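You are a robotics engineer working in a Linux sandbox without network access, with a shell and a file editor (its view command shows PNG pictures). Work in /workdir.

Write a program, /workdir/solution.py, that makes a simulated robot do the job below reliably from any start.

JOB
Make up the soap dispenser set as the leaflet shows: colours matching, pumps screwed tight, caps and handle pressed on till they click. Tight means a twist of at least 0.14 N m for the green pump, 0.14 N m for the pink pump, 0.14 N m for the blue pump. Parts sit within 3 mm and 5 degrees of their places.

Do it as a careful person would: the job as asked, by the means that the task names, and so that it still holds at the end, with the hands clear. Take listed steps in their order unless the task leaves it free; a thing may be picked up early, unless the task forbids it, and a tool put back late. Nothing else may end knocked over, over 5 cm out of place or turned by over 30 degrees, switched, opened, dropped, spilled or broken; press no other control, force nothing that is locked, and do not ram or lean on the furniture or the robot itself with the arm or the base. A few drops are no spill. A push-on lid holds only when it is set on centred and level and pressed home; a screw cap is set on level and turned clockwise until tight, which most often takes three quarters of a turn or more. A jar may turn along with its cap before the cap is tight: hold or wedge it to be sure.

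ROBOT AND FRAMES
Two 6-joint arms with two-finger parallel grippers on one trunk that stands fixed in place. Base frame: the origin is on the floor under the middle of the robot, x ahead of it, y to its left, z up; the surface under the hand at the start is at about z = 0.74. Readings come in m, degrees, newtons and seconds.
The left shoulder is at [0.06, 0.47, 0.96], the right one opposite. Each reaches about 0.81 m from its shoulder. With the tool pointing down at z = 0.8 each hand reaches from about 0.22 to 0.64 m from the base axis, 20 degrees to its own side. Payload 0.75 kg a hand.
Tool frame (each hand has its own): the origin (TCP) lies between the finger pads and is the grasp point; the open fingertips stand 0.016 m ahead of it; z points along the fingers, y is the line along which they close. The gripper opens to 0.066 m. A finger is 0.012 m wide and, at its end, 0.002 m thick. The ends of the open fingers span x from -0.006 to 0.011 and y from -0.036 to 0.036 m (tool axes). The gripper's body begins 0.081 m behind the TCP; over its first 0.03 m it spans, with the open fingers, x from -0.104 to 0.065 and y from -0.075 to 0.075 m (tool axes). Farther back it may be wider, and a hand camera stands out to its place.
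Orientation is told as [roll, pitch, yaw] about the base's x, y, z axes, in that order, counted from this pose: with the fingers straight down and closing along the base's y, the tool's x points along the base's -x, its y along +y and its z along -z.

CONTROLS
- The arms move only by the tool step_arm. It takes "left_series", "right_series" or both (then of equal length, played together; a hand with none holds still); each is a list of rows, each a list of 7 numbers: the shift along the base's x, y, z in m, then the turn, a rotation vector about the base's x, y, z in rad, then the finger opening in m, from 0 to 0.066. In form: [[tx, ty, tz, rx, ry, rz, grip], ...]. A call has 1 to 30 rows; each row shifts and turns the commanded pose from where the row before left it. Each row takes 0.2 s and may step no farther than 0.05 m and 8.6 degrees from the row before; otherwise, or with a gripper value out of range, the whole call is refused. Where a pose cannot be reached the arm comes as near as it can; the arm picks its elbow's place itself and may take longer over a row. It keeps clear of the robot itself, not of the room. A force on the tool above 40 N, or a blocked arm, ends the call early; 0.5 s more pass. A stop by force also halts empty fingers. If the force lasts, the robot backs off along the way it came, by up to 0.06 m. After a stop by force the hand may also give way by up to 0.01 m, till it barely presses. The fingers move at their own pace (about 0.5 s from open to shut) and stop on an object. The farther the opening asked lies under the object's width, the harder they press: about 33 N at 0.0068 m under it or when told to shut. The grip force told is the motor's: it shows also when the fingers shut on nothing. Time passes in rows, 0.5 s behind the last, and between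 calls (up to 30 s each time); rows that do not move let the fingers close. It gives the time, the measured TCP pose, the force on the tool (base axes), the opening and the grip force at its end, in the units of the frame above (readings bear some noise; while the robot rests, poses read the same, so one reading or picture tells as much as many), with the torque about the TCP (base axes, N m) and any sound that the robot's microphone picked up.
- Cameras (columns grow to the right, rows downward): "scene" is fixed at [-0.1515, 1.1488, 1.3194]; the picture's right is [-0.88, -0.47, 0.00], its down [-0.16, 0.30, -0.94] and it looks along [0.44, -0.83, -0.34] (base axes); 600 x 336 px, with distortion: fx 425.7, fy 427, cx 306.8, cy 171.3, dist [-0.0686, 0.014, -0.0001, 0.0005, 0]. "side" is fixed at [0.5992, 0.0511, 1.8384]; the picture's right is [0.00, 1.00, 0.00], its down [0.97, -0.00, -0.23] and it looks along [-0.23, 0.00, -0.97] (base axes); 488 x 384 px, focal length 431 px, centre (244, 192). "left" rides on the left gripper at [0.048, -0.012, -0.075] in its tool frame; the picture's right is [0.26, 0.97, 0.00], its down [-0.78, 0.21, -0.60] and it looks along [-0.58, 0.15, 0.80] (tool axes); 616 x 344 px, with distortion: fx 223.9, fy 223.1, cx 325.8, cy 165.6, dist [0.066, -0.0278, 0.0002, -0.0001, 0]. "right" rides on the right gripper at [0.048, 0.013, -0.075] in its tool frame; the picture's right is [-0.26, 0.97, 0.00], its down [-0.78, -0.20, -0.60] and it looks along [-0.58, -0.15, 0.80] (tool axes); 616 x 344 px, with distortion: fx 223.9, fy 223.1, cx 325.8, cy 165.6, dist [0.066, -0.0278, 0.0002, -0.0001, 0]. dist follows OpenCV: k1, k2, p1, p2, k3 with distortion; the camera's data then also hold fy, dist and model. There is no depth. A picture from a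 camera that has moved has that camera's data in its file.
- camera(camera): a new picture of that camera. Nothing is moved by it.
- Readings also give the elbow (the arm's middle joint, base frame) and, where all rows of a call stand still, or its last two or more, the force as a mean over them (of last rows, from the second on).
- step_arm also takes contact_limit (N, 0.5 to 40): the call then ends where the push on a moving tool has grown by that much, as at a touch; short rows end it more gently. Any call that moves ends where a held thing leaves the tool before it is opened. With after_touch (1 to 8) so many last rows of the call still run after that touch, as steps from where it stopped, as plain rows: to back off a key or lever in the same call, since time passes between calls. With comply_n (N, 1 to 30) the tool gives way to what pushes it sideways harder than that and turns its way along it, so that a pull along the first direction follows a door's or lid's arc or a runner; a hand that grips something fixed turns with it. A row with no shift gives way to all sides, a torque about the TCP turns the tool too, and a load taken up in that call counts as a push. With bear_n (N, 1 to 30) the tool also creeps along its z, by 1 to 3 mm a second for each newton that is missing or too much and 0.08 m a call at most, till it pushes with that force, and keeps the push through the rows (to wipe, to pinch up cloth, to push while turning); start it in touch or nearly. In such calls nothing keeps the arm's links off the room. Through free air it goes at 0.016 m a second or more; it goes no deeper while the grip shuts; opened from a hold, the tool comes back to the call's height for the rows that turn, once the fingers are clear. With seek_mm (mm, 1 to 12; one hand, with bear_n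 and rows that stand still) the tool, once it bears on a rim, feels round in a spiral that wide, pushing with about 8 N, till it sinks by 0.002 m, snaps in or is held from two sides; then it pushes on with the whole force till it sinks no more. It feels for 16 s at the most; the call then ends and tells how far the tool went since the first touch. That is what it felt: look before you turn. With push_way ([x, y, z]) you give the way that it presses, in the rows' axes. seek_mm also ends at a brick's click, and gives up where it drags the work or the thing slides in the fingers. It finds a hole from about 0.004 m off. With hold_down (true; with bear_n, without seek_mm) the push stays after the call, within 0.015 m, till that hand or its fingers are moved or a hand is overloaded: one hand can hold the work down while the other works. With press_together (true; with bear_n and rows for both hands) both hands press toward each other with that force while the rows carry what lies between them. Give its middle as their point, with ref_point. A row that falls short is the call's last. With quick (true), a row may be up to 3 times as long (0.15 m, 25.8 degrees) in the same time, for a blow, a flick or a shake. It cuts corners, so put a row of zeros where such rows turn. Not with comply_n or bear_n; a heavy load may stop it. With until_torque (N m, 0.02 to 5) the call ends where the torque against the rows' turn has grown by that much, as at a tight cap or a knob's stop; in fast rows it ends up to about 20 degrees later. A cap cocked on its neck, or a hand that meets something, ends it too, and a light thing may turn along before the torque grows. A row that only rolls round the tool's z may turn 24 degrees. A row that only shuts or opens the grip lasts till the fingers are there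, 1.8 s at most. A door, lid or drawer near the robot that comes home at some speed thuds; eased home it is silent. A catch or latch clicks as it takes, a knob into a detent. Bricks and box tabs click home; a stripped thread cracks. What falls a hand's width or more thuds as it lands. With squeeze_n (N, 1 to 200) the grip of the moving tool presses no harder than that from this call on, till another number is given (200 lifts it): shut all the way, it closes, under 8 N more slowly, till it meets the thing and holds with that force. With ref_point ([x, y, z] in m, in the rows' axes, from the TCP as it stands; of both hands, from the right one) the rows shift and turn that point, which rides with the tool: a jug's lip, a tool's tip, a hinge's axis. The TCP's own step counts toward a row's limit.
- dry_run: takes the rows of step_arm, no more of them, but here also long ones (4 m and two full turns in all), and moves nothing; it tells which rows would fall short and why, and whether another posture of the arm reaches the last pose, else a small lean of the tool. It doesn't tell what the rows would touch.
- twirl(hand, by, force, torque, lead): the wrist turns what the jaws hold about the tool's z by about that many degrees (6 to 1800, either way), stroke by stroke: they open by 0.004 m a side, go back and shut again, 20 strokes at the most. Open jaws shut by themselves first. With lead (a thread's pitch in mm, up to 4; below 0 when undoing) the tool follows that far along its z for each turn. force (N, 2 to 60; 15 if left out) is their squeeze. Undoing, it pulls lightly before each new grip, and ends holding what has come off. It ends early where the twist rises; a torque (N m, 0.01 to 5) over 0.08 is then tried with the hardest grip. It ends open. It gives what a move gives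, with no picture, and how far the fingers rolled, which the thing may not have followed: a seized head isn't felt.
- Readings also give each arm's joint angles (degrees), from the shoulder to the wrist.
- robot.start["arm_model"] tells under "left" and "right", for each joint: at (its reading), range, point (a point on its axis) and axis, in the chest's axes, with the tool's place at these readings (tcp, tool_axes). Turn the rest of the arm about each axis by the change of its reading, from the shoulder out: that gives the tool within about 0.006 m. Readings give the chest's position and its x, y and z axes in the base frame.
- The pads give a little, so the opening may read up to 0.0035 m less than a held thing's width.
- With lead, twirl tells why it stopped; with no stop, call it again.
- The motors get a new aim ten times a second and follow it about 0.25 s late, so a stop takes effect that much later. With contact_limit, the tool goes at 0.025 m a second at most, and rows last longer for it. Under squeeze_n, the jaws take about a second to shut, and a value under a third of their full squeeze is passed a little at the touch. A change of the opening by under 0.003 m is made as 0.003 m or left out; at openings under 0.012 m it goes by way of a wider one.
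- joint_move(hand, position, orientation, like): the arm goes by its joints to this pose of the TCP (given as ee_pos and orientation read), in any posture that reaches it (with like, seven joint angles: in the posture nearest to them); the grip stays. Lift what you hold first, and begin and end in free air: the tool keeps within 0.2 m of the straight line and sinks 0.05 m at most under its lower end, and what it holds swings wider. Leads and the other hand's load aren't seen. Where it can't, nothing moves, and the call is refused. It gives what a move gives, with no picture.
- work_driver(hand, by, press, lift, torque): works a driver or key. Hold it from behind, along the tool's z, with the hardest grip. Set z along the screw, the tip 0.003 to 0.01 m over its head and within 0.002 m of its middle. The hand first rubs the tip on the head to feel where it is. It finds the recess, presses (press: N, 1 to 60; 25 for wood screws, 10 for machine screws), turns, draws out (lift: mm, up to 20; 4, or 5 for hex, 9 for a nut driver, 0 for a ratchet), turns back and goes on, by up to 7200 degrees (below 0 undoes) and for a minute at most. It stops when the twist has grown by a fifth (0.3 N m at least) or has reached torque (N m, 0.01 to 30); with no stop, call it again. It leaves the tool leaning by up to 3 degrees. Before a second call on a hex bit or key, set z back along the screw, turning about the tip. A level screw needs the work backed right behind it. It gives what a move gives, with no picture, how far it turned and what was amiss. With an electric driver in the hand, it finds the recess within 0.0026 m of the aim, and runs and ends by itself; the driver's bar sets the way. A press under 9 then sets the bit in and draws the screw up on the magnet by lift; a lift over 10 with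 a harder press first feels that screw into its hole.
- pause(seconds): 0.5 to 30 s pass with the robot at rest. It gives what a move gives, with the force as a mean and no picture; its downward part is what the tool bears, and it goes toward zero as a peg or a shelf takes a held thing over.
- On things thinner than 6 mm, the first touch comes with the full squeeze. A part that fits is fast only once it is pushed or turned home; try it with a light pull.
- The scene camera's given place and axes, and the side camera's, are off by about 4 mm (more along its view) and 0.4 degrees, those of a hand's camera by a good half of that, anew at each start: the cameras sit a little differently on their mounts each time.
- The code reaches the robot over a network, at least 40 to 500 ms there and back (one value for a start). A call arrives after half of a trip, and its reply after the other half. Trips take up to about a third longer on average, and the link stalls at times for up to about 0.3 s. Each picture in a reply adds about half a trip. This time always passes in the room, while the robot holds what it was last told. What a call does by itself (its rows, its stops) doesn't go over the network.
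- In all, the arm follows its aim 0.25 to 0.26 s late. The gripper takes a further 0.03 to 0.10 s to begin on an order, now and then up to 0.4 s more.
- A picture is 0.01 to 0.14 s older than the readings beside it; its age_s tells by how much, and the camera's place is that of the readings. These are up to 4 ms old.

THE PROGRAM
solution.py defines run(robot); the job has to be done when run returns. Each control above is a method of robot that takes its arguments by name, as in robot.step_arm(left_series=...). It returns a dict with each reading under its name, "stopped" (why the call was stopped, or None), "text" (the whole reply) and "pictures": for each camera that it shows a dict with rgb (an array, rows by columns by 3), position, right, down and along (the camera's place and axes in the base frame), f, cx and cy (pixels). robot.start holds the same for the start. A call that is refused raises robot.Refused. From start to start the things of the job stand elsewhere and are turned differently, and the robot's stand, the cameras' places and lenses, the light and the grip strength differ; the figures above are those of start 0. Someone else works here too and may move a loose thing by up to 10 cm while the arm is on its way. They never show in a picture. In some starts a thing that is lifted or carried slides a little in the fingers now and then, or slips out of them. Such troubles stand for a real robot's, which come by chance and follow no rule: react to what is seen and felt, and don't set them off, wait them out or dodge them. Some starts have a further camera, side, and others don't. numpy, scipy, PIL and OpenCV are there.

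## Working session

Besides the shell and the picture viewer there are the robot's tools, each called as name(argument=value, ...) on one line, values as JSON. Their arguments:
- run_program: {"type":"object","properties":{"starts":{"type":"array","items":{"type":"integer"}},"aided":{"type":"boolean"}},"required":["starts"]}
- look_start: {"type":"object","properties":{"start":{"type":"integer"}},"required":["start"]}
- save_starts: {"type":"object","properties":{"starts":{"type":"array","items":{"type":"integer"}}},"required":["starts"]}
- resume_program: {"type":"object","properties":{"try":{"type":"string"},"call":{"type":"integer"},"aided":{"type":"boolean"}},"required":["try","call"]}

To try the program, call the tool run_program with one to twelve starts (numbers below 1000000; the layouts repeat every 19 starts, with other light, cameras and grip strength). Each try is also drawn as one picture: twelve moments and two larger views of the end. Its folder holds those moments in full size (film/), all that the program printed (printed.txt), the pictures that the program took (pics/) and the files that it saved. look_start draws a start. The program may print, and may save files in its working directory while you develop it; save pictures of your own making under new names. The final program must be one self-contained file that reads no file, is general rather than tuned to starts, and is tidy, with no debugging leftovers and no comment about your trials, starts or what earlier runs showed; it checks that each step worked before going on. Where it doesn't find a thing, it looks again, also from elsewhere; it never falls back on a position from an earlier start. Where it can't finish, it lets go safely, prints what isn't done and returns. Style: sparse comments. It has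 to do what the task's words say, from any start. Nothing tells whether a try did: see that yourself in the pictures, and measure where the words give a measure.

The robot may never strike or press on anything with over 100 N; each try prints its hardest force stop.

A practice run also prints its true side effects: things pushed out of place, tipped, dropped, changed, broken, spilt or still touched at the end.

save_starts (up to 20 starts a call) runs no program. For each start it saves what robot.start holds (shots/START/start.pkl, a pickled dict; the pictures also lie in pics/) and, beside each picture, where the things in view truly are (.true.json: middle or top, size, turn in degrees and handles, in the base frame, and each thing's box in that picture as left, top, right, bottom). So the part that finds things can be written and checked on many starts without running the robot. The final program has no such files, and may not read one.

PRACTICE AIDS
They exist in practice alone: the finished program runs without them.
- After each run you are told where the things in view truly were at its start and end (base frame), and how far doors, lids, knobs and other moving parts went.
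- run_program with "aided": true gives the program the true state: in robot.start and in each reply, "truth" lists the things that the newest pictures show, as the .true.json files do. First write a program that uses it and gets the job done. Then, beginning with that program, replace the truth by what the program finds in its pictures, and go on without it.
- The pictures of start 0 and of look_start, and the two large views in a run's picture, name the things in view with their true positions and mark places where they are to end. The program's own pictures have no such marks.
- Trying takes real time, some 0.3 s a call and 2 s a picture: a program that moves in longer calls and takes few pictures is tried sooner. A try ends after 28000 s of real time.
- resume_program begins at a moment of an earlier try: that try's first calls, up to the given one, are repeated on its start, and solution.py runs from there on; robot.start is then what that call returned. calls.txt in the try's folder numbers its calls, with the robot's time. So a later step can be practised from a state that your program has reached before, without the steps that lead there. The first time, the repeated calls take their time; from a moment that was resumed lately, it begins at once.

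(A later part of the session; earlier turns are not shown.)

```bash
cd /workdir && cat dev/p3_shape.py dev/p4_parts.py dev/p5_view.py
```

```text
# ---------------------------------------------------------------- shapes (sizes given in mm)

class Box:
    def __init__(self, stuff, x, y, z, traced=True):
        self.stuff, self.traced = stuff, traced
        low, high = np.sort(np.array([x, y, z], float)).T * MM
        self.place, self.half = pose((low + high) / 2), (high - low) / 2
        self.reach = norm(self.half)

    def hit(self, eye, rays):
        rays = np.where(np.abs(rays) < 1e-9, 1e-9, rays)
        a, b = (-self.half - eye) / rays, (self.half - eye) / rays
        enter, leave = np.minimum(a, b).max(1), np.maximum(a, b).min(1)
        return np.where((enter <= leave) & (enter > 0), enter, np.inf)

    def distance(self, points):
        d = np.abs(points) - self.half
        return norm(np.maximum(d, 0)) + np.minimum(d.max(-1), 0)

    def skin(self):
        return np.stack(np.meshgrid(*[(-1, 0, 1)] * 3), -1).reshape(-1, 3) * self.half

    def outline(self, eye, step):
        """Points and tangents of the silhouette as seen from eye."""
        points, tangents = [np.zeros((0, 3))], [np.zeros((0, 3))]
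        for k in range(3):
            i, j = (k + 1) % 3, (k + 2) % 3
            count = int(2 * self.half[k] / step)
            for si, sj in ((1, 1), (1, -1), (-1, 1), (-1, -1)):
                if count and (si * eye[i] > self.half[i]) != (sj * eye[j] > self.half[j]):
                    p = np.zeros((count, 3))
                    p[:, i], p[:, j] = si, sj
                    p[:, k] = (2 * np.arange(count) + 1) / count - 1
                    points.append(p * self.half)
                    tangents.append(np.tile(np.eye(3)[k], (count, 1)))
        return np.vstack(points), np.vstack(tangents)


class Cone:
    """A cylinder or a cut cone between two points; a bare number is a height on the z axis."""

    def __init__(self, stuff, a, b, radius, end_radius=None, traced=True):
        self.stuff, self.traced = stuff, traced
        a, b = (np.array([0, 0, p] if np.isscalar(p) else p, float) * MM for p in (a, b))
        z = unit(b - a)
        y = unit(np.cross(z, EX))
        self.place = pose((a + b) / 2, np.array([np.cross(y, z), y, z]).T)
        self.half = norm(b - a) / 2
        end_radius = radius if end_radius is None else end_radius
        self.radius = (radius + end_radius) / 2 * MM
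        self.taper = (end_radius - radius) * MM / (2 * self.half)
        self.reach = np.hypot(self.half, max(radius, end_radius) * MM)

    def hit(self, eye, rays):
        r, k = self.radius + self.taper * eye[2], self.taper
        dz = np.where(np.abs(rays[:, 2]) < 1e-9, 1e-9, rays[:, 2])
        a = rays[:, 0] ** 2 + rays[:, 1] ** 2 - (k * dz) ** 2 + 1e-12
        b = rays[:, :2] @ eye[:2] - r * k * dz
        root = b * b - a * (eye[:2] @ eye[:2] - r * r)
        t = (-b - np.sqrt(np.maximum(root, 0))) / a
        best = np.where((root > 0) & (t > 0) & (np.abs(eye[2] + t * dz) <= self.half), t, np.inf)
        end = np.sign(eye[2]) * self.half
        t = (end - eye[2]) / dz
        inside = norm(eye[:2] + t[:, None] * rays[:, :2]) <= self.radius + k * end
        return np.minimum(best, np.where(inside & (t > 0), t, np.inf))

    def distance(self, points):
        z = points[..., 2]
        side = norm(points[..., :2]) - self.radius - self.taper * np.clip(z, -self.half, self.half)
        end = np.abs(z) - self.half
        return np.hypot(np.maximum(side, 0), np.maximum(end, 0)) + np.minimum(np.maximum(side, end), 0)

    def skin(self):
        z, angle = np.meshgrid(np.linspace(-self.half, self.half, int(self.half / 0.012) + 2),
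                               np.linspace(0, 2 * np.pi, 8 if self.radius > 7 * MM else 3, endpoint=False))
        r = self.radius + self.taper * z
        return np.stack([r * np.cos(angle), r * np.sin(angle), z], -1).reshape(-1, 3)

    def outline(self, eye, step):
        points, tangents = [np.zeros((0, 3))], [np.zeros((0, 3))]
        off, level = norm(eye[:2]), self.radius + self.taper * eye[2]
        count = int(2 * self.half / step + 0.5)
        if count and off > abs(level):
            z = ((2 * np.arange(count) + 1) / count - 1) * self.half
            for sign in (1, -1):
                angle = np.arctan2(eye[1], eye[0]) + sign * np.arccos(level / off)
                out = np.array([np.cos(angle), np.sin(angle), 0])
                points.append(np.outer(self.radius + self.taper * z, out) + np.outer(z, EZ))
                tangents.append(np.tile(EZ + self.taper * out, (count, 1)))
        for sign in (1, -1):
            r = self.radius + sign * self.taper * self.half
            angle = np.linspace(0, 2 * np.pi, int(2 * np.pi * r / step) + 3, endpoint=False)
            out = np.c_[np.cos(angle), np.sin(angle), 0 * angle]
            out = out[(out @ eye > level) != (sign * eye[2] > self.half)]
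            points.append(out * r + EZ * sign * self.half)
            tangents.append(np.cross(EZ, out))
        return np.vstack(points), np.vstack(tangents)


# ---------------------------------------------------------------- the set
# The board's frame lies on its surface under the carrier's middle hole, x away from the pocket.

COLOURS = ("green", "pink", "blue")
ROUND = ("bottle", "pump", "cap")
HOLE_Y = {"green": 58.0, "pink": 0.0, "blue": -58.0}
LEG_Y = 98.0
RACK_X, RACK_Y, RACK_TOP = 110.0, (-200.0, -275.0, -350.0), 88.0
TICKET_STAND, HANDLE_STAND = (150.0, 20.0), (145.0, 270.0)
FLOOR, PUMP_SEAT, COLLAR, THREAD = 6 * MM, 92.7 * MM, 16.8 * MM, 5.5 * MM
SLOT_X, SLOT_DEPTH, HOLE_DEPTH = -37.8 * MM, 14 * MM, 28 * MM


def board_solids():
    solids = [Box("board", (-105, 255), (-450, 450), (-9, 0)),
              Box("wood", (80, 140), (-390, -160), (80, RACK_TOP)),
              Box("wood", (80, 140), (-390, -380), (0, 80)),
              Box("wood", (80, 140), (-170, -160), (0, 80))]
    (tx, ty), (hx, hy) = TICKET_STAND, HANDLE_STAND
    for s in (1, -1):
        solids += [Box("wood", (tx + s * 2, tx + s * 9.5), (ty - 25, ty + 25), (0, 8)),
                   Box("wood", (hx - 13.3, hx + 13.3), (hy + s * (LEG_Y - 13.3), hy + s * (LEG_Y + 13.3)), (0, 30))]
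    return solids


def surround_solids():
    """The table, and the room behind the board that the leaflet takes."""
    return [Box("none", (-300, 700), (-900, 900), (-60, -9))] + [
        Box("none", (x, 600), (-380, 380), (0, z)) for x, z in ((280, 50), (315, 110), (355, 180), (400, 280))]


def carrier_solids():
    solids = [Box("wood", (-44.8, 32.8), (-107.7, 107.7), (0.5, 6)),
              Box("wood", (-32.8, 32.8), (-90.8, 90.8), (6, 34)),
              Box("wood", (-42.5, -32), (-38, 38), (6, 20))]
    solids += [Cone("hole", (0, y, 33.9), (0, y, 34.05), 25.4) for y in HOLE_Y.values()]
    return solids + [Box("wood", (-7.1, 7.1), (s * 90, s * 105), (6, 34)) for s in (1, -1)]


def bottle_solids(colour):
    return [Cone(colour, 0.5, 3, 23, 24.7), Cone(colour, 3, 85, 24.7), Cone(colour, 85, 90, 24.7, 22.7),
            Cone(colour, 90, 93, 22.7, 17), Cone(colour, 93, 106, 16.8), Cone("hole", 105.9, 106.05, 14)]


def pump_solids(colour):
    """The origin is in the middle of the collar's lower rim; the nozzle points along -x."""
    return [Cone(colour, 0, 16.8, 20.3), Cone(colour, 16.8, 24, 16, 15.4), Cone("white", 24, 40, 6),
            Cone("white", 40, 49.5, 10.5), Box("white", (-14.5, -8), (-4.5, 4.5), (42, 48.5), traced=False),
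            Cone("grey", -16, 0, 11, traced=False), Cone("grey", -30, -16, 3, 11, traced=False),
            Cone("grey", -77, -30, 2.5, traced=False)]


def cap_solids(colour):
    return [Cone(colour, 0.3, 34.2, 17.8), Cone(colour, 34.2, 37, 17.8, 15), Cone("hole", 0.25, 0.4, 16.2)]


def ticket_solids():
    return [Box("ticket", (-1.5, 1.5), (-34.8, 34.8), (0.3, 42))]


def handle_solids():
    solids = [Cone("wood", (0, -44, 180.5), (0, 44, 180.5), 8.8)]
    for s in (1, -1):
        solids += [Cone("steel", (0, s * 44, 180.5), (0, s * 86, 180.5), 3),
                   Cone("steel", (0, s * 86, 180.5), (0, s * LEG_Y, 167), 4, traced=False),
                   Cone("steel", (0, s * LEG_Y, 0), (0, s * LEG_Y, 167), 3)]
    return solids


def resting(height, tilt, headings):
    return pose(EZ * height * MM, about_y(tilt * DEG)), np.array(headings) * DEG


# The ways in which a part can rest on a flat surface, with the headings at which each is looked for.
RESTS = {"bottle": [resting(25, 90, range(0, 360, 15)), resting(0, 0, [0])],
         "cap": [resting(18, 90, range(0, 360, 30)), resting(0, 0, [0]), resting(37, 180, [0])],
         "pump": [resting(20.3, 90, range(0, 360, 15)), resting(19.8, 77, range(0, 360, 15))],
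         "handle": [resting(3, 88.2, range(0, 360, 6))],
         "carrier": [resting(0, 0, range(-42, 43, 6))],
         "ticket": []}

# One finger in tool axes, y counted from the pad: three convex pieces, and three straight edges.
FINGER = [np.array(piece) * MM for piece in (
    [(8, -0.3, 15), (-0.6, -0.3, 15), (8.3, 1.7, 17.3), (-0.6, 1.7, 17), (-24.3, 6.1, -51), (-26, 7, -62),
     (-26, 27, -62), (18.4, 21.4, -31), (18.4, 4, -31), (15, 27, -62)],
    [(15 + 11.5 * np.cos(a), y, -50 + 12 * np.sin(a)) for a in np.linspace(-1.5, 1.5, 7) for y in (6, 27)],
    [(x, y, z) for x in (-24, 18.5) for y in (7, 27) for z in (-57, -76)])]
FINGER_EDGES = [((8.02, -0.26, 14.87), (-0.57, -0.34, 14.81), np.linspace(0.25, 0.75, 4)),
                ((-0.57, -0.34, 14.81), (-24.22, 6.09, -51.29), np.linspace(0.05, 0.85, 24)),
                ((8.32, 1.61, 17.31), (18.42, 21.39, -31.38), np.linspace(0.05, 0.7, 16))]
# The gripper's body, its cameras and the wrist as balls: x, y, z, radius.
PALM = np.array([(x, y, -99, 20) for x in (-22, 8) for y in range(-58, 59, 23)]
                + [(46, y, -92, 22) for y in (-16, 16)] + [(x, y, -116, 24) for x in (-84, -52) for y in (-10, 10)]
                + [(0, 0, z, 46) for z in (-135, -170, -205)]) * MM
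PLINTH = Box("none", (-500, 150), (-700, 700), (0, 860))


def finger_pieces(width):
    return [(piece + EY * width / 2) * (1, side, 1) for piece in FINGER for side in (1, -1)]


def finger_points(width):
    """Points along the fingers' long edges and their backs."""
    edges = [np.linspace(FINGER[0][i], FINGER[0][j], 7) for i, j in ((0, 8), (1, 4), (2, 7), (3, 6))]
    points = np.vstack(edges + [(edges[2] + edges[3]) / 2, FINGER[1][::3]])
    return np.vstack([(points + EY * width / 2) * (1, side, 1) for side in (1, -1)])


# ---------------------------------------------------------------- pictures

STUFFS = ["none", "board", "hole", "white", "grey", "steel", "wood", "ticket", "green", "pink", "blue"]
STUFF = {name: index for index, name in enumerate(STUFFS)}
BOARD_TINT = np.array([0.88, 1.0, 1.05])
# hue, its tolerance (degrees) and the least saturation, with the board taken as neutral
HUES = {"wood": (32, 20, 0.3), "ticket": (25, 45, 0.6), "green": (135, 40, 0.25),
        "pink": (342, 22, 0.22), "blue": (217, 28, 0.3)}


class View:
    """One picture, with a soft mask for each colour."""

    def __init__(self, picture, tint=BOARD_TINT):
        axes = np.array([picture["right"], picture["down"], picture["along"]], float).T
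        u, _, v = np.linalg.svd(axes)
        self.told = pose(picture["position"], u @ v)
        self.focal = np.array([picture["f"], picture.get("fy", picture["f"])])
        self.centre = np.array([picture["cx"], picture["cy"]])
        self.dist = np.array(picture.get("dist", np.zeros(5)), float)
        self.raw = cv2.GaussianBlur(np.asarray(picture["rgb"], np.float32), (0, 0), 0.6)
        self.size = np.array(self.raw.shape[1::-1])
        self.widest = 1.1 * np.sum((np.maximum(self.centre, self.size - self.centre) / self.focal) ** 2)
        self.clear = np.zeros(self.raw.shape[:2], np.float32)
        self.clear[2:-2, 2:-2] = 1
        self.balance(tint)

    def balance(self, tint):
        rgb = self.raw / np.float32(tint / tint[1])
        self.rgb, self.light = rgb, rgb.mean(2)
        hue, saturation, value = cv2.split(cv2.cvtColor(cv2.GaussianBlur(rgb, (0, 0), 0.6), cv2.COLOR_RGB2HSV))
        saturation = saturation * value / (value + 6)
        self.saturation = saturation
        self.masks = {}
        for name, (middle, spread, least) in HUES.items():
            off = np.abs((hue - middle + 180) % 360 - 180)
            self.masks[name] = np.clip((spread - off) / 8 + 0.5, 0, 1) * np.clip((saturation - least) / 0.12 + 0.5, 0, 1)

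    def neutral_tint(self):
        grey = (self.saturation < 0.22) & (self.light > 0.6 * np.median(self.light[self.clear > 0])) & (self.clear > 0)
        return np.median(self.raw[grey] / self.raw[grey][:, 1:2], 0) if grey.sum() > 3000 else BOARD_TINT

    def blank(self, image, camera, points, rim=4):
        """Zero the image where the convex body with these corners appears."""
        if ((points - camera[:3, 3]) @ camera[:3, 2]).max() > 0.02:
            hull = cv2.convexHull(np.int32(np.round(self.project(camera, points))))
            cv2.fillConvexPoly(image, hull, 0)
            cv2.polylines(image, [hull], True, 0, rim)

    def project(self, camera, points):
        local = (np.asarray(points) - camera[:3, 3]) @ camera[:3, :3]
        depth = np.maximum(local[..., 2], 1e-4)
        x, y = local[..., 0] / depth, local[..., 1] / depth
        r2 = x * x + y * y
        k1, k2, p1, p2, _ = self.dist
        near = np.minimum(r2, self.widest)
        scale = 1 + k1 * near + k2 * near ** 2
        inside = r2 < self.widest
        flat = np.stack([x * scale + inside * (2 * p1 * x * y + p2 * (r2 + 2 * x * x)),
                         y * scale + inside * (2 * p2 * x * y + p1 * (r2 + 2 * y * y))], -1)
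        return np.clip(flat * self.focal + self.centre, -9000, 9000)

    def rays(self, camera, pixels):
        K = np.array([[self.focal[0], 0, self.centre[0]], [0, self.focal[1], self.centre[1]], [0, 0, 1]])
        flat = cv2.undistortPoints(np.asarray(pixels, float).reshape(-1, 1, 2), K, self.dist).reshape(-1, 2)
        return unit(np.c_[flat, np.ones(len(flat))]) @ camera[:3, :3].T


def sample(image, pixels):
    flat = np.float32(pixels).reshape(-1, 2)
    grid = np.zeros((len(flat) // 1024 + 1, 1024, 2), np.float32)
    grid.reshape(-1, 2)[:len(flat)] = flat
    values = cv2.remap(image, grid, None, cv2.INTER_LINEAR).reshape(-1, *image.shape[2:])
    return values[:len(flat)].reshape(np.shape(pixels)[:-1] + image.shape[2:])


def cast(placed, eye, rays):
    """Index and distance of the first solid on each ray; placed lists (owner, solid, pose)."""
    first, depth = np.full(len(rays), -1), np.full(len(rays), np.inf)
    for index, (_, solid, T) in enumerate(placed):
        to_middle = T[:3, 3] - eye
        outside = to_middle @ to_middle - solid.reach ** 2
        near = np.flatnonzero(rays @ to_middle > np.sqrt(outside)) if outside > 0 else np.arange(len(rays))
        if len(near):
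            t = solid.hit(-to_middle @ T[:3, :3], rays[near] @ T[:3, :3])
            closer = t < depth[near]
            first[near[closer]], depth[near[closer]] = index, t[closer]
    return first, depth


class Edges:
    """Sample points on the visible outlines, with the stuff expected on either side."""

    def __init__(self, view, camera, placed, spacing=4.0):
        eye, focal = camera[:3, 3], view.focal[0]
        points, normals, solids = [np.zeros((0, 3))], [np.zeros((0, 3))], [np.zeros(0, int)]
        for index, (_, solid, T) in enumerate(placed):
            to_middle = T[:3, 3] - eye
            if solid.traced and to_middle @ camera[:3, 2] > 0.45 * norm(to_middle) - solid.reach:
                step = spacing * max(norm(to_middle), 0.08) / focal * (2 if solid.stuff == "board" else 1)
                p, t = solid.outline(-to_middle @ T[:3, :3], step)
                p = apply(T, p)
                n = unit(np.cross(t @ T[:3, :3].T, p - eye))
                points.append(p)
                normals.append(n * np.sign(-n @ to_middle)[:, None])
                solids.append(np.full(len(p), index))
        self.point, self.normal, self.solid = np.vstack(points), np.vstack(normals), np.hstack(solids)
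        self.keep(sample(view.clear, view.project(camera, self.point)) > 0.99)
        reach = norm(self.point - eye)
        rays = (self.point - eye) / reach[:, None]
        offsets = np.array([-1.8, -0.15, 0.15, 2.5]) / focal
        first, depth = cast(placed, eye, (rays + offsets[:, None, None] * self.normal).reshape(-1, 3))
        first, depth = first.reshape(4, -1), depth.reshape(4, -1)
        stuffs = np.array([STUFF[solid.stuff] for _, solid, _ in placed] + [0])
        self.inner, self.outer = stuffs[self.solid], stuffs[first[2]]
        self.keep((stuffs[first[0]] == self.inner) & (stuffs[first[1]] == self.inner)
                  & (np.abs(depth[1] - reach) < 8 * MM) & (depth[2] > reach - 2 * MM)
                  & (self.outer != self.inner) & (stuffs[first[3]] == self.outer))

    def keep(self, which):
        for name, values in vars(self).items():
            setattr(self, name, values[which])

    def measure(self, view, camera, span):
        """Find each edge within span pixels; shift is the angle from the model to it along the normal."""
        eye = camera[:3, 3]
        reach = norm(self.point - eye)[:, None]
        pixel = view.project(camera, self.point)
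        across = view.project(camera, self.point + 1e-3 * reach * self.normal) - pixel
        along = unit(view.project(camera, self.point + 1e-3 * np.cross(self.normal, self.point - eye)) - pixel)
        self.per_pixel = 1e-3 / np.maximum(norm(across), 1e-6)
        span = np.broadcast_to(span, len(pixel))
        half = int(2 * np.max(span, initial=1)) + 6
        steps = np.arange(-half, half + 1) / 2
        line = pixel[:, None] + steps[:, None] * unit(across)[:, None]
        band = line + np.array([-1.2, 0, 1.2])[:, None, None, None] * along[:, None]
        inside, outside = slice(0, -8), slice(8, None)
        rgb = sample(view.rgb, band).mean(0)
        level = (rgb[:, inside] + rgb[:, outside]).mean(2) / 2 + 8
        change = rgb[:, 6:-2] - rgb[:, 2:-6]
        lighter = change.mean(2)
        hole = self.inner == STUFF["hole"]
        slope = np.where(hole[:, None], lighter, norm(change - 0.6 * lighter[..., None]))
        fits = np.ones_like(slope)
        plain = self.inner < STUFF["wood"]
        for name in HUES:
            for sign, rows in ((1, self.inner == STUFF[name]), (-1, plain & (self.outer == STUFF[name]))):
                if name == "wood" and sign < 0:
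                    rows = rows | (self.inner == STUFF["board"])
                if rows.any():
                    mask = sample(view.masks[name], band[:, rows]).mean(0)
                    fits[rows] = np.where(hole[rows, None], mask[:, outside], sign * (mask[:, inside] - mask[:, outside]))
        clear = sample(view.clear, line) > 0.99
        strength = slope / level
        peak = np.zeros_like(slope, bool)
        peak[:, 1:-1] = (slope[:, 1:-1] >= slope[:, :-2]) & (slope[:, 1:-1] > slope[:, 2:])
        steps = steps[4:-4]
        usable = peak & clear[:, inside] & clear[:, outside] & (fits > 0.3) & (strength > 0.07)
        usable &= np.abs(steps) <= span[:, None]
        score = usable * np.abs(strength) * fits * np.exp(-(steps / span[:, None]) ** 2)
        best = np.clip(score.argmax(1), 1, len(steps) - 2)
        rows = np.arange(len(best))
        a, b, c = (slope[rows, best + k] for k in (-1, 0, 1))
        self.found = score[rows, best] > 0
        self.shift = self.found * (steps[best] + 0.25 * (a - c) / np.minimum(a - 2 * b + c, -1e-6)) * self.per_pixel


def fit_mount(view, nominal, width):
    """The camera's true place on its gripper, from the fingers' edges in the picture."""
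    points, tangents, middles = [], [], []
    for side in (1, -1):
        for a, b, shares in FINGER_EDGES:
            a, b, middle = ((np.array(p) * MM + EY * width / 2) * (1, side, 1) for p in (a, b, (2, 6, -7)))
            points += [a + share * (b - a) for share in shares]
            tangents += [b - a] * len(shares)
            middles += [middle] * len(shares)
    points, offset, prior = np.array(points), np.zeros(6), np.diag(spread(2.3, 0.23) ** -2.0)
    rows = np.arange(len(points))
    for span in (25, 20, 12, 8, 5, 3, 3):
        camera = nudge(nominal, offset)
        pixel = view.project(camera, points)
        along = unit(view.project(camera, points + 1e-3 * np.array(tangents)) - pixel)
        across = along[:, ::-1] * (1, -1)
        across *= np.sign(((pixel - view.project(camera, middles)) * across).sum(1))[:, None]
        steps = np.arange(-2 * span - 3, 2 * span + 4) / 2
        line = pixel[:, None] + steps[:, None] * across[:, None]
        light = np.mean([sample(view.light, line + k * along[:, None]) for k in (-1.5, 0, 1.5)], 0)
        rise = light[:, 4:] - light[:, :-4]
        contrast = rise / (light[:, 4:] + light[:, :-4] + 10) * (light[:, :-4] > 1)
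        best = np.clip(contrast.argmax(1), 1, rise.shape[1] - 2)
        for _ in range(3):
            best = np.minimum(best + (rise[rows, best + 1] > rise[rows, best]), rise.shape[1] - 2)
        a, b, c = (rise[rows, best + k] for k in (-1, 0, 1))
        miss = steps[best + 2] + np.clip(0.25 * (a - c) / np.minimum(a - 2 * b + c, -1e-6), -0.5, 0.5)
        weight = (contrast[rows, best] > 0.15) / (1 + (4 * miss / span) ** 2) ** 2
        J = np.array([((view.project(nudge(nominal, offset + e * 1e-5), points) - pixel) * across).sum(1) * 1e5
                      for e in np.eye(6)])
        offset += np.linalg.solve(J * weight @ J.T + prior, J @ (weight * miss) - prior @ offset)
    return nudge(nominal, offset)
```

```bash
cd /workdir && cat dev/p6_world.py dev/p7_move.py dev/p8_dbg.py
```

```text
# ---------------------------------------------------------------- what is where

class Belief:
    """One Gaussian over the arms' errors and the poses of all things."""

    def __init__(self):
        self.x, self.P = np.zeros(0), np.zeros((0, 0))

    def reserve(self, deviations):
        slots = slice(len(self.x), len(self.x) + 6)
        self.x, self.P = np.pad(self.x, (0, 6)), np.pad(self.P, (0, 6))
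        self.P[slots, slots] = np.diag(np.square(deviations))
        return slots


class Thing:
    """A rigid body that rides on a parent: the board, another part or a hand."""

    def __init__(self, belief, kind, solids, colour=None):
        self.belief, self.kind, self.solids, self.colour = belief, kind, solids, colour
        self.name = f"{colour} {kind}" if colour in COLOURS else kind
        self.slots = belief.reserve(np.zeros(6))
        self.parent = self.local = None
        self.typical = {"ticket": 0.6, "handle": 0.8}.get(kind, 0.9)  # the share of its outline that a picture bears out
        self.skin = np.vstack([apply(solid.place, solid.skin()) for solid in solids])

    @property
    def known(self):
        return self.local is not None and (not isinstance(self.parent, Thing) or self.parent.known)

    def place(self, postures=None):
        T = self.local @ small(self.belief.x[self.slots])
        return self.parent.place(postures) @ T if self.parent else T

    def motion(self, postures=None):
        """How the body moves, as a twist in the base frame, with each number of the belief."""
        S = self.parent.motion(postures) if self.parent else np.zeros((6, len(self.belief.x)))
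        S[:, self.slots] = adjoint(self.place(postures))
        return S

    def put(self, parent, local, deviations):
        self.parent, self.local = parent, local
        self.belief.x[self.slots] = self.belief.P[self.slots] = self.belief.P[:, self.slots] = 0
        self.loosen(deviations)

    def forget(self):
        self.put(None, None, np.zeros(6))

    def loosen(self, deviations, about=None):
        A = np.eye(6) if about is None else adjoint(inv(self.place()) @ about)
        self.belief.P[self.slots, self.slots] += A * np.square(deviations) @ A.T

    def attach(self, parent):
        """Ride on another parent from now on, without moving."""
        T, F = self.place(), np.eye(len(self.belief.x))
        F[self.slots] = adjoint(inv(T)) @ (self.motion() - parent.motion())
        self.belief.P = F @ self.belief.P @ F.T
        self.belief.x[self.slots] = 0
        self.parent, self.local = parent, inv(parent.place()) @ T


class Hand(Arm):
    """An arm whose true pose differs from its readings by joint, base and tool errors."""

    def __init__(self, link, side, belief):
        super().__init__(link, side)
        self.belief, self.sign = belief, 1 if side == "left" else -1
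        self.joint_slots = belief.reserve(np.array([0.8, 0.6, 0.6, 2.0, 2.0, 2.2]) * DEG)
        self.base_slots = belief.reserve(spread((3, 3, 1.5), (0.3, 0.4, 0)))
        self.tool_slots = belief.reserve(spread((0.5, 0.5, 0.7), (0.12, 0.12, 0)))
        view = View(link.read["pictures"][side])
        self.nominal = inv(self.chain.forward(self.q)) @ view.told
        self.mount = fit_mount(view, self.nominal, self.width)
        for piece in finger_pieces(self.width):
            view.blank(view.clear, self.mount, piece)
        self.open_view, self.tint = view, BOARD_TINT

    def base(self):
        return pose(self.chain.shoulder) @ small(self.belief.x[self.base_slots]) @ pose(-self.chain.shoulder)

    def place_at(self, q):
        x = self.belief.x
        return self.base() @ self.chain.forward(q + x[self.joint_slots]) @ small(x[self.tool_slots])

    def place(self, postures=None):
        return self.place_at(postures[self.side] if postures else self.q)

    def motion(self, postures=None):
        q = postures[self.side] if postures else self.q
        T, S = self.place_at(q), np.zeros((6, len(self.belief.x)))
        S[:, self.joint_slots] = adjoint(pose(T[:3, 3])) @ self.chain.jacobian(q + self.belief.x[self.joint_slots])
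        S[:, self.base_slots] = adjoint(pose(self.chain.shoulder))
        S[:, self.tool_slots] = adjoint(T)
        return S

    def solve(self, T, spare=0.0):
        """The joint readings at which the tool truly is at T, with spare room to the limits; or None."""
        x = self.belief.x
        q = self.chain.inverse(inv(self.base()) @ T @ inv(small(x[self.tool_slots])), -5 * DEG)
        if q is None:
            return None
        q = q - x[self.joint_slots]
        room = min((q - self.chain.low).min(), (self.chain.high - q).min(), q[4] - 8 * DEG, q[2] - self.chain.crook - 6 * DEG)
        return q if room > spare + 0.5 * DEG else None

    def balls(self, q, points=np.zeros((0, 3))):
        """Palm, forearm and further points in tool axes as x, y, z, radius."""
        _, elbow, wrist, _ = self.chain.frames(q)
        return np.vstack([np.c_[apply(self.place_at(q), np.r_[PALM[:, :3], points]), np.pad(PALM[:, 3], (0, len(points)))],
                          np.c_[np.linspace(wrist, elbow, 7), np.full(7, 0.045)]])


class Shot:
    """A picture from a hand's camera and both arms' postures at that time."""

    def __init__(self, hand, picture, hands):
        self.hand, self.view = hand, View(picture, hand.tint)
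        self.postures = {other.side: other.q for other in hands}
        self.number = hand.link.calls  # DBG
        q = hand.q
        J = hand.chain.jacobian(q) * spread(1, 0.2)[:, None] ** -1
        miss = between(hand.chain.forward(q), self.view.told @ inv(hand.nominal)) / spread(1, 0.2)
        self.postures[hand.side] = q + np.linalg.solve(J.T @ J + np.eye(6) / DEG ** 2, J.T @ miss)
        camera = self.camera
        for other in hands:
            T = other.place(self.postures)
            for piece in finger_pieces(other.width):
                points = apply(T, piece)
                if other is hand or ((points - camera[:3, 3]) @ camera[:3, 2]).min() > 0.02:
                    self.view.blank(self.view.clear, camera, points)
            for *centre, radius in other.balls(other.q) if other is not hand else []:
                if (centre - camera[:3, 3]) @ camera[:3, 2] > radius + 0.02:
                    self.view.blank(self.view.clear, camera, centre + 1.2 * radius * np.r_[np.eye(3), -np.eye(3)])

    @property
    def camera(self):
        return self.hand.place(self.postures) @ self.hand.mount


class World:
    """Keeps the belief in step with the pictures by fitting the things' outlines."""

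    def __init__(self, link):
        self.link, self.belief = link, Belief()
        self.hands = [Hand(link, side, self.belief) for side in ("left", "right")]
        self.board = Thing(self.belief, "board", board_solids())
        self.carrier = Thing(self.belief, "carrier", carrier_solids(), "wood")
        self.ticket = Thing(self.belief, "ticket", ticket_solids(), "ticket")
        self.handle = Thing(self.belief, "handle", handle_solids(), "wood")
        self.bottles, self.pumps, self.caps = (
            {colour: Thing(self.belief, kind, solids(colour), colour) for colour in COLOURS}
            for kind, solids in (("bottle", bottle_solids), ("pump", pump_solids), ("cap", cap_solids)))
        self.things = [self.board, self.carrier, self.ticket, self.handle,
                       *self.bottles.values(), *self.pumps.values(), *self.caps.values()]

    def placed(self, postures=None):
        places = [(thing, thing.place(postures)) for thing in self.things if thing.known]
        return [(thing, solid, T @ solid.place) for thing, T in places for solid in thing.solids]

    def seat(self, thing):
        """What a part sits on in the finished set, and where."""
        if thing.kind == "pump":
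            return self.bottles[thing.colour], pose(EZ * PUMP_SEAT)
        if thing.kind == "cap":
            return self.pumps[thing.colour], pose(EZ * COLLAR)
        return self.carrier, pose((SLOT_X * (thing is self.ticket), HOLE_Y.get(thing.colour, 0) * MM, FLOOR))

    def shoot(self, hand):
        return Shot(hand, self.link.call("camera", camera=hand.side)["pictures"][hand.side], self.hands)

    def match(self, shot, trust):
        """Outline misses in pixels, their slopes over the belief, search spans, weights and owners."""
        camera, placed = shot.camera, self.placed(shot.postures)
        edges = Edges(shot.view, camera, placed)
        owners = np.array([self.things.index(thing) for thing, _, _ in placed])[edges.solid]
        pull = np.c_[edges.normal, np.cross(edges.point, edges.normal)] / norm(edges.point - camera[:3, 3])[:, None]
        eye_motion = shot.hand.motion(shot.postures)
        J = -pull @ eye_motion
        for index in np.unique(owners):
            J[owners == index] += pull[owners == index] @ self.things[index].motion(shot.postures)
        doubt = np.sqrt(np.abs((J @ self.belief.P * J).sum(1))) * shot.view.focal[0]
        span = 2.5 + trust * np.minimum(3 * doubt + 1, 26)
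        edges.measure(shot.view, camera, span)
        jitter = -pull @ np.c_[eye_motion[:, shot.hand.joint_slots] * 0.05 * DEG, np.eye(6, 3) * 0.2 * MM]
        weight = edges.found / (1 + np.bincount(edges.solid, minlength=1)[edges.solid] / 15)
        scale = 1 / edges.per_pixel
        return edges.shift * scale, np.c_[J, jitter] * scale[:, None], span, weight, owners

    def fit(self, shots, trusts=(1, 0.6, 0.3, 0.1, 0)):
        """Update the belief. Returns for each thing how many outline points were due and how many were met."""
        belief, prior = self.belief, self.belief.x.copy()
        n = len(prior)
        for trust in trusts:
            matches = [self.match(shot, trust) for shot in shots]
            left = [miss for miss, *_ in matches]
            for tight in (0.8, 0.5, 0.3, 0.3):
                H, b, jitters = np.zeros((n, n)), np.zeros(n), []
                for (miss, J, span, weight, _), rest in zip(matches, left):
                    weighted = J.T * (weight / (0.2 * span) ** 2 / (1 + (rest / (tight * span)) ** 2) ** 2)
                    A, g = weighted @ J, weighted @ miss
                    jitter = np.linalg.solve(A[n:, n:] + np.eye(9), np.c_[A[n:, :n], g[n:]])
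                    H += A[:n, :n] - A[:n, n:] @ jitter[:, :n]
                    b += g[:n] - A[:n, n:] @ jitter[:, n]
                    jitters.append(jitter)
                P = np.linalg.solve(np.eye(n) + belief.P @ H, belief.P)
                step = prior + P @ (b + H @ (belief.x - prior)) - belief.x
                left = [miss - J @ np.r_[step, jitter[:, n] - jitter[:, :n] @ step]
                        for (miss, J, *_), jitter in zip(matches, jitters)]
            belief.x = belief.x + step
        belief.P = (P + P.T) / 2
        owners = np.hstack([match[4] for match in matches])
        met = np.hstack([(match[3] > 0) & (np.abs(rest) < 1.2) for match, rest in zip(matches, left)])
        seen = {thing: (np.sum(owners == index), np.sum(met[owners == index])) for index, thing in enumerate(self.things)}
        dbg_fit(self, shots, seen)  # DBG
        return seen

    def find_board(self, shots):
        """Slide a plan of the grey board with its wooden fittings over a plan made from the pictures."""
        cell = 0.006
        grid = np.mgrid[0:1:cell, -0.95:0.95:cell, 0.76:0.77:1][..., 0].transpose(1, 2, 0)
        plan = np.zeros(grid.shape[:2], np.float32)
        for shot in shots:
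            view = shot.view
            grey = (view.saturation < 0.2) & (view.light > 0.45 * np.median(view.light[view.clear > 0]))
            plan += sample((view.masks["wood"] - grey) * view.clear, view.project(shot.camera, grid))
        plan = np.clip(plan, -2, 2)
        patch = np.mgrid[-0.18:0.33:cell, -0.53:0.53:cell, 0:1][..., 0].transpose(1, 2, 0)
        board, *fittings = [solid for solid in self.board.solids + self.carrier.solids if solid.stuff != "hole"]
        best = (-np.inf, None)
        for yaw in np.arange(-30, 31, 1.5) * DEG:
            local = (patch @ about_z(yaw))[..., :2]
            outside = [(np.abs(local - solid.place[:2, 3]) - solid.half[:2]).max(-1) for solid in [board] + fittings]
            nearest = np.min(outside[1:], 0)
            wood = np.minimum(-outside[0], nearest)
            template = np.where(wood < 0, outside[0] < 0.04, np.where(wood < 0.04, -1, -0.2))
            score = cv2.matchTemplate(plan, np.float32(template), cv2.TM_CCORR)
            i, j = np.unravel_index(score.argmax(), score.shape)
            if score[i, j] > best[0]:
                best = score[i, j], pose([*(grid[i, j] - patch[0, 0])[:2], 0.749], about_z(yaw))
        return best[1]

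    def search(self, thing, shots):
        """Resting poses on the board or the table, best first, that put the thing on its colour in the pictures."""
        board, maps = self.board.place(), []
        for shot in shots:
            view, camera = shot.view, shot.camera
            bare = np.median(view.light[(view.saturation < 0.2) & (view.clear > 0)])
            label = (view.saturation < 0.3) & (view.light > 1.2 * bare)
            any_part = np.max([label] + [view.masks[colour] for colour in (thing.colour, *COLOURS)], 0)
            evidence = (view.masks[thing.colour] + any_part - 1) * view.clear
            for _, solid, T in self.placed(shot.postures):
                beside = np.ones_like(evidence)
                view.blank(beside, camera, apply(T, solid.skin()), 6)
                if solid.stuff == thing.colour:
                    evidence *= beside
                elif solid.stuff == "wood":
                    evidence = np.maximum(evidence, evidence * beside)
                elif solid.stuff == "board" and thing.colour == "wood":
                    evidence *= 1 - beside
            maps.append((evidence, view, camera))

        def votes(points):
            return np.array([sample(evidence, view.project(camera, apply(board, points))) for evidence, view, camera in maps])

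        inner = np.vstack([apply(solid.place, solid.skin() * 0.85) for solid in thing.solids if solid.stuff == thing.colour])
        inner = inner[::len(inner) // 40 * 2 + 1]
        spots = np.mgrid[-0.16:0.34:0.005, -0.66:0.66:0.005, 0:1].reshape(3, -1).T
        spots[:, 2] = -9 * MM * (self.board.solids[0].distance(spots - self.board.solids[0].place[:3, 3]) > MM)
        results = []
        for rest, headings in RESTS[thing.kind]:
            middle, found = apply(rest, inner).mean(0), []
            centred = votes(spots + EZ * middle[2])
            near = spots[(centred.max(0) > 0.5) & (centred.sum(0) > -0.5)]
            for yaw in headings if len(near) else []:
                T = turn(EZ, yaw) @ pose(-middle * (1, 1, 0)) @ rest
                cast_votes = votes(near[:, None] + apply(T, inner))
                score = cast_votes.mean(2).sum(0) / (np.abs(cast_votes).mean(2).sum(0) + 0.4)
                score *= np.sqrt(np.maximum(cast_votes.max(0), 0).mean(1))
< truncated lines 281-288 >
...belief, (0, None)
        thing.forget()
        kept = belief.P
        for T in self.search(thing, shots) + [inv(self.board.place()) @ T for T in guesses]:
            belief.P = np.zeros_like(kept)
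            self.lay(thing, T, 6)
            due, met = self.fit(shots)[thing]
            merit = met / (due + 10) + 0.04 * (lean(T) < 20 * DEG)
            if merit > max(0.6 * thing.typical, best[0]):
                best = merit, inv(self.board.place()) @ thing.place()
        belief.P = kept
        thing.forget()
        if best[0]:
            self.lay(thing, best[1], 3)
        return thing.known

    def lay(self, thing, T, doubt):
        """Take a part to lie loose at T, give or take some millimetres."""
        thing.put(self.board, T, spread(0.1, 0.1))
        turned = thing.kind not in ROUND or abs(T[2, 2]) < 0.9
        propped = apply(T, thing.skin)[:, 2].min() > 3 * MM or thing.kind == "pump"
        deviations = doubt * spread((1, 1, 0.05 + 0.5 * propped), (0.5 * propped, 0.5 * propped, 1.5 * turned))
        thing.loosen(deviations, pose(apply(thing.place(), thing.skin.mean(0))))

    def take_stock(self, shots):
        """Find the board and what stands in its fittings; tells whether the pictures bear it out."""
        for hand in self.hands:
            views = [shot.view for shot in shots if shot.hand is hand]
            for _ in range(2):
                hand.tint = np.median([view.neutral_tint() for view in views], 0)
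                for view in views:
                    view.balance(hand.tint)
        self.board.put(None, self.find_board(shots), spread((15, 15, 2), (0.05, 0.05, 2)))
        self.carrier.put(self.board, pose(), spread((1, 1, 0), (0, 0, 0.5)))
        self.ticket.put(self.board, pose(np.r_[TICKET_STAND, 0] * MM), spread((0.5, 2, 0.1), (0.1, 1, 1)))
        self.handle.put(self.board, pose(np.r_[HANDLE_STAND, 0] * MM), spread((0.5, 0.5, 0.1), (0.1, 1, 0.2)))
        seen = self.fit(shots, (1, 1, 0.8, 0.6, 0.45, 0.3, 0.2, 0.1, 0))
        seats = [np.array([RACK_X, y, RACK_TOP]) * MM for y in RACK_Y]
        for colour, pump in self.pumps.items():
            collars = [apply(self.board.place(), seat + pump.skin[:16] * 0.8) for seat in seats]
            votes = sum(sample(shot.view.masks[colour], shot.view.project(shot.camera, collars)).mean(1) for shot in shots)
            pump.put(self.board, pose(seats[votes.argmax()]), spread((1.5, 1.5, 0.3), 0.3))
        return all(seen[thing][1] > max(0.5 * seen[thing][0], 60) for thing in (self.board, self.carrier))


# ---------------------------------------------------------------- moving

SURROUND = surround_solids()
SIGHT = unit(np.array([-0.4, 0.0, 1.0]))
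PINCH = np.array([0.8, 0.0, 11.0]) * MM
TRANSIT = 0.128  # this high over the board, a hand or its load passes over every loose part


def facing(yaw, tilt=0.0):
    """Tool axes with level jaws. A tilt above zero raises the fingers toward the heading yaw."""
    return about_z(yaw) @ about_y(-tilt) @ DOWN


def drawn_back(T, distance):
    """From where open jaws come to T: from above, or from behind if they are not level."""
    y, z = T[:3, 1], T[:3, 2]
    return pose(distance * (EZ if abs(y[2]) < 0.5 else unit(EZ - y[2] * y - abs(y[2]) * z))) @ T


def eased(count):
    return (1 - np.cos(np.pi * np.arange(1, count + 1) / count)) / 2


class Mover:
    """Collision-free travel and fine positioning."""

    def __init__(self, world):
        self.world, self.random = world, np.random.default_rng(0)

    def other(self, hand):
        return next(other for other in self.world.hands if other is not hand)

    def held(self, hand):
        return next((thing for thing in self.world.things if thing.parent is hand), None)

    def obstacles(self, hand, ignore=()):
        board = self.world.board
        solids = [(solid, T) for thing, solid, T in self.world.placed() if thing.parent is not hand and thing not in ignore]
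        solids += [(solid, board.place() @ solid.place) for solid in SURROUND if board.known]
        return solids + [(PLINTH, PLINTH.place)]

    def clearance(self, hand, postures, obstacles, width=None, cargo=None, sinks=(0,)):
        """Least distance for each posture to the obstacles, and to the other arm as lowered by each of sinks."""
        points = finger_points(hand.width if width is None else width)
        points = points if cargo is None else np.vstack([points, cargo])
        balls = np.array([hand.balls(q, points) for q in postures])
        centres, radii = balls[..., :3], balls[..., 3]
        least = np.full(len(postures), 0.1)
        low, high = centres.min((0, 1)), centres.max((0, 1))
        for solid, T in obstacles:
            if norm(np.clip(T[:3, 3], low, high) - T[:3, 3]) < solid.reach + 0.09:
                least = np.minimum(least, (solid.distance((centres - T[:3, 3]) @ T[:3, :3]) - radii).min(1))
        other = self.other(hand)
        for sink in sinks:
            others = other.balls(other.q, finger_points(other.width)[::3])
            gaps = norm(centres[:, :, None] - others[:, :3] + EZ * sink) - radii[..., None] - others[:, 3]
            least = np.minimum(least, gaps.min((1, 2)) - 0.02)
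        return least

    def route(self, hand, goal, wary):
        """Postures to pass through on the way to the goal, or None. The gap kept grows by wary with the way gone."""
        start, obstacles, thing = hand.q, self.obstacles(hand), self.held(hand)
        cargo = apply(inv(hand.place()) @ thing.place(), thing.skin) if thing else PINCH[None]
        ends = [hand.place_at(q) for q in (start, goal)]
        at_ends = self.clearance(hand, [start, goal], obstacles, cargo=cargo)

        def free(*stations):
            path = np.vstack([np.linspace(a, b, int(self.length(a, b) / 0.015) + 2) for a, b in zip(stations, stations[1:])])
            need = np.min([room - 2 * MM + wary * self.length(path, q) for room, q in zip(at_ends, (start, goal))], 0)
            return (self.clearance(hand, path, obstacles, cargo=cargo) > np.minimum(need, 0.004 + 0.18 * wary)).all()

        vias = []
        if self.world.board.known and norm((ends[0] - ends[1])[:2, 3]) > 0.04:
            lowest = [apply(T, cargo)[:, 2].min() - self.world.board.place()[2, 3] for T in ends]
            vias = [self.above(hand, T, TRANSIT - low) for T, low in zip(ends, lowest) if low < TRANSIT - 0.01]
            vias = [q for q in vias if q is not None]
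        if free(start, *vias, goal):
            return vias + [goal]
        trees = [[[start]], [[goal]]]
        for attempt in range(300):
            end, size = attempt % 2, self.random.uniform(0.2, min(0.4 + attempt / 25, 1.5))
            branch = trees[end][self.random.integers(len(trees[end])) * (attempt > 40)]
            T = hand.place_at(branch[-1])
            ways = np.array([EZ, -T[:3, 2], unit((hand.chain.shoulder - T[:3, 3]) * (1, 1, 0)) / 2])
            shift = 0.2 * self.random.dirichlet((0.7, 0.5, 0.5)) @ ways + self.random.normal(0, 0.035 * size, 3) * (1, 1, 0)
            via = hand.solve(pose(size * shift) @ T, 3 * DEG)
            if via is not None and free(branch[-1], via):
                trees[end].append(branch + [via])
                for far in sorted(trees[1 - end], key=lambda far: self.length(far[-1], via))[:2] + trees[1 - end][2:][-1:]:
                    if free(via, far[-1]):
                        return (branch + [via] + far[::-1])[::1 - 2 * end][1:]
        return None

    @staticmethod
    def above(hand, T, height):
        """The posture that lifts the tool straight up from T by as much of the height as the arm can."""
        postures = (hand.solve(raised(T, height * share), 6 * DEG * share) for share in (1, 0.75, 0.5, 0.25))
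        return next((q for q in postures if q is not None), None)

    @staticmethod
    def within_reach(hand, T):
        """T, with the hand leaning in about its fingertips if the arm would be at full stretch."""
        axis = unit(np.cross(T[:3, 3] - hand.chain.shoulder, EZ))
        for angle in np.arange(40) * 0.5 * DEG:
            leaning = nudge(T @ pose(PINCH), np.r_[0, 0, 0, axis * angle]) @ pose(-PINCH)
            q = hand.solve(leaning)
            if q is not None and q[2] - hand.chain.crook > 20 * DEG:
                return leaning
        return T

    @staticmethod
    def length(a, b):
        return norm((a - b) * (0.5, 0.45, 0.35, 0.3, 0.3, 0.2))

    def travel(self, hand, T, opening=None):
        goal = hand.solve(T)
        stations = None if goal is None else self.route(hand, goal, 0.1) or self.route(hand, goal, 0.02)
        if stations is None:
            raise Trouble(f"the {hand.side} hand finds no free way")
        path = [hand.q]
        for q in stations:
            if self.length(path[-1], q) > MM:
                path += list(path[-1] + np.outer(eased(int(self.length(path[-1], q) / 0.03) + 2), q - path[-1]))
        if not hand.follow(path[1:], rest=2, opening=opening):
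            raise Trouble(f"the {hand.side} hand was stopped on its way")
        dbg('travel', hand.side, len(stations), len(path), T[:3, 3] / MM, between(T, hand.place()) / spread(1, 1))  # DBG

    def line(self, hand, T, step=0.008, touching=False, **options):
        """Straight to T; tells whether the move ran to its end."""
        start = hand.place_at(hand.goal if touching else hand.q)
        twist = between(start, T)
        count = int(max(norm(twist[:3]), norm(twist[3:]) * 0.1) / step) + 1
        path = [hand.solve(nudge(start, twist * share)) for share in np.arange(1, count + 1) / count]
        if any(q is None for q in path) or np.abs(np.diff([hand.q] + path, axis=0)).max() > 40 * DEG:
            raise Trouble(f"out of the {hand.side} hand's reach")
        return hand.follow(path, touching, **options)

    def correct(self, hand, T, point, tolerance):
        """One step toward T, judged at a point in tool axes. The big joints reverse only if it pays."""
        q, now = hand.q, hand.place()
        weight = np.r_[np.min(tolerance) / tolerance * np.ones(2), 0.8, 0.055, 0.055, 0.08]
        J = weight[:, None] * adjoint(pose(-now[:3, :3] @ point)) @ hand.chain.jacobian(q + hand.belief.x[hand.joint_slots])
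        miss, options = weight * between(now @ pose(point), T @ pose(point)), []
        for used in itertools.product((0, 1), repeat=3):
            step = np.linalg.lstsq(J * (used + (1, 1, 1)), miss, rcond=0.01)[0]
            reversing = step * hand.lag < -1e-8
            options.append((norm(np.r_[J @ step - miss, 0.02 * step, reversing[:3] * (0.5 * MM, 1.8 * MM, 1.2 * MM)]), step))
        return hand.follow([q + min(options, key=lambda option: option[0])[1]])

    def settle(self, hand, T, tolerance, point, tries=8):
        """Come down to T in ever smaller steps, till a point in tool axes is within the tolerance in x and y."""
        for _ in range(tries):
            miss = between(hand.place() @ pose(point), T @ pose(point))
            dbg('   settle', (miss / spread(1, 1)).round(1))  # DBG
            low = -max(np.min(tolerance), MM) < miss[2] < 2.5 * MM
            if low and norm(miss[:2] / tolerance) < 1 and norm(miss[3:]) < 1.5 * DEG:
                return
            short = raised(T, 0.25 * max(0, -miss[2] - 3 * MM))
            if norm(miss[:3]) > 15 * MM or norm(miss[3:]) > 4 * DEG:
                self.line(hand, short)
            else:
                self.correct(hand, short, point, tolerance)
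        dbg('   settle', (between(hand.place() @ pose(point), T @ pose(point)) / spread(1, 1)).round(1))  # DBG

    def gaze(self, hand, target, distance, yaw, tilt=0.0):
        """The tool pose from which the hand's camera sees the target just beyond the fingertips."""
        axes = facing(yaw, tilt)
        return pose(target - axes @ (hand.mount[:3, 3] + distance * SIGHT), axes)

    def park(self, hand):
        self.travel(hand, pose((0.3, hand.sign * 0.5, 1.1), facing(0)))
def dbg_fit(world, shots, seen):  # DBG
    n = world.link.calls  # DBG
    dbg('fit', n, [s.hand.side[0] for s in shots], ' '.join(f"{''.join(w[:2] for w in t.name.split()) if t.colour in COLOURS else t.name[:4]}:{b}/{a}" for t, (a, b) in seen.items() if a > 4))  # DBG
    for i, s in enumerate(shots):  # DBG
        v, cam = s.view, s.camera  # DBG
        e = Edges(v, cam, world.placed(s.postures)); e.measure(v, cam, 3)  # DBG
        im = cv2.resize(np.clip(v.raw[:, :, ::-1] * 120 / np.percentile(v.raw, 80), 0, 255).astype(np.uint8), None, fx=2, fy=2, interpolation=cv2.INTER_CUBIC)  # DBG
        for u, f, d in zip(v.project(cam, e.point) * 2 + .5, e.found, e.shift / e.per_pixel):  # DBG
            cv2.circle(im, (int(round(u[0])), int(round(u[1]))), 1, (0, 0, 255) if not f else (0, 255, 255) if abs(d) < 1.2 else (255, 0, 255), -1)  # DBG
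        os.makedirs('ov', exist_ok=True); cv2.imwrite(f'ov/{s.number:04d}{s.hand.side[0]}.jpg', im, [1, 88])  # DBG
def dbg_truth(world, *things):  # DBG
    tr = world.link.__dict__.setdefault('tr', {})  # DBG
    if 'bottle carrier' not in tr: return  # DBG
    o = world.link.__dict__.setdefault('origin', np.r_[tr['bottle carrier']['centre'][:2], .749] + [.006, 0, 0])  # DBG
    for t in things:  # DBG
        u = tr.get({'ticket': 'price ticket', 'handle': 'carrying handle', 'carrier': 'bottle carrier'}.get(t.name, t.name))  # DBG
        if u and t.known:  # DBG
            T = inv(world.board.place()) @ t.place(); c = apply(T, np.array({'bottle': (0, 0, 53), 'cap': (0, 0, 18.5), 'pump': (0, 0, -14), 'ticket': (0, 0, 21), 'handle': (0, 0, 94.5), 'carrier': (-6, 0, 17)}[t.kind]) * MM)  # DBG
            dbg('  truth', t.name, 'true', (u['centre'] - o) / MM, 'tilt', u.get('tilt'), 'yaw', u.get('yaw'), 'est-true', ((c - u['centre'] + o) / MM).round(1), 'lean %.1f' % (lean(T) / DEG))  # DBG
def dbg_save(job, name):  # DBG
    import types  # DBG
    link = job.world.link; robot, link.robot = link.robot, None  # DBG
    class Pk(pickle.Pickler):  # DBG
        def persistent_id(self, o): return o.__name__ if isinstance(o, type) and globals().get(o.__name__) is o and o.__name__ != 'Rotation' else None  # DBG
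    link.read.pop('pictures', None); Pk(open(f'ck_{link.calls}.pkl', 'wb')).dump(job); link.robot = robot  # DBG
    dbg('CHECKPOINT', name, link.calls, 'time', link.read['time'], time.strftime('%H:%M:%S'))  # DBG
def dbg_load(robot, path):  # DBG
    class Un(pickle.Unpickler):  # DBG
        def persistent_load(self, n): return globals()[n]  # DBG
    job = Un(open('/workdir/runs/' + path, 'rb')).load(); job.world.link.robot = robot  # DBG
    return job  # DBG
def dbg_rel(world, pump):  # DBG
    t = {t['name']: t for t in world.link.read.get('truth') or []}; p, b = t.get(pump.name), t.get(pump.colour + ' bottle')  # DBG
    return f"[rel {(p['yaw'] - b['yaw']) % 360:.0f} dz {(p['centre'][2] - b['centre'][2]) / MM:.0f} label {(b['yaw'] + 270) % 360 - 180:.0f} tilt {b.get('tilt')} nozzle err {wrap(heading(pump.place()) - (p['yaw'] + 90) * DEG) / DEG:.0f}]" if p and b else ''  # DBG
```

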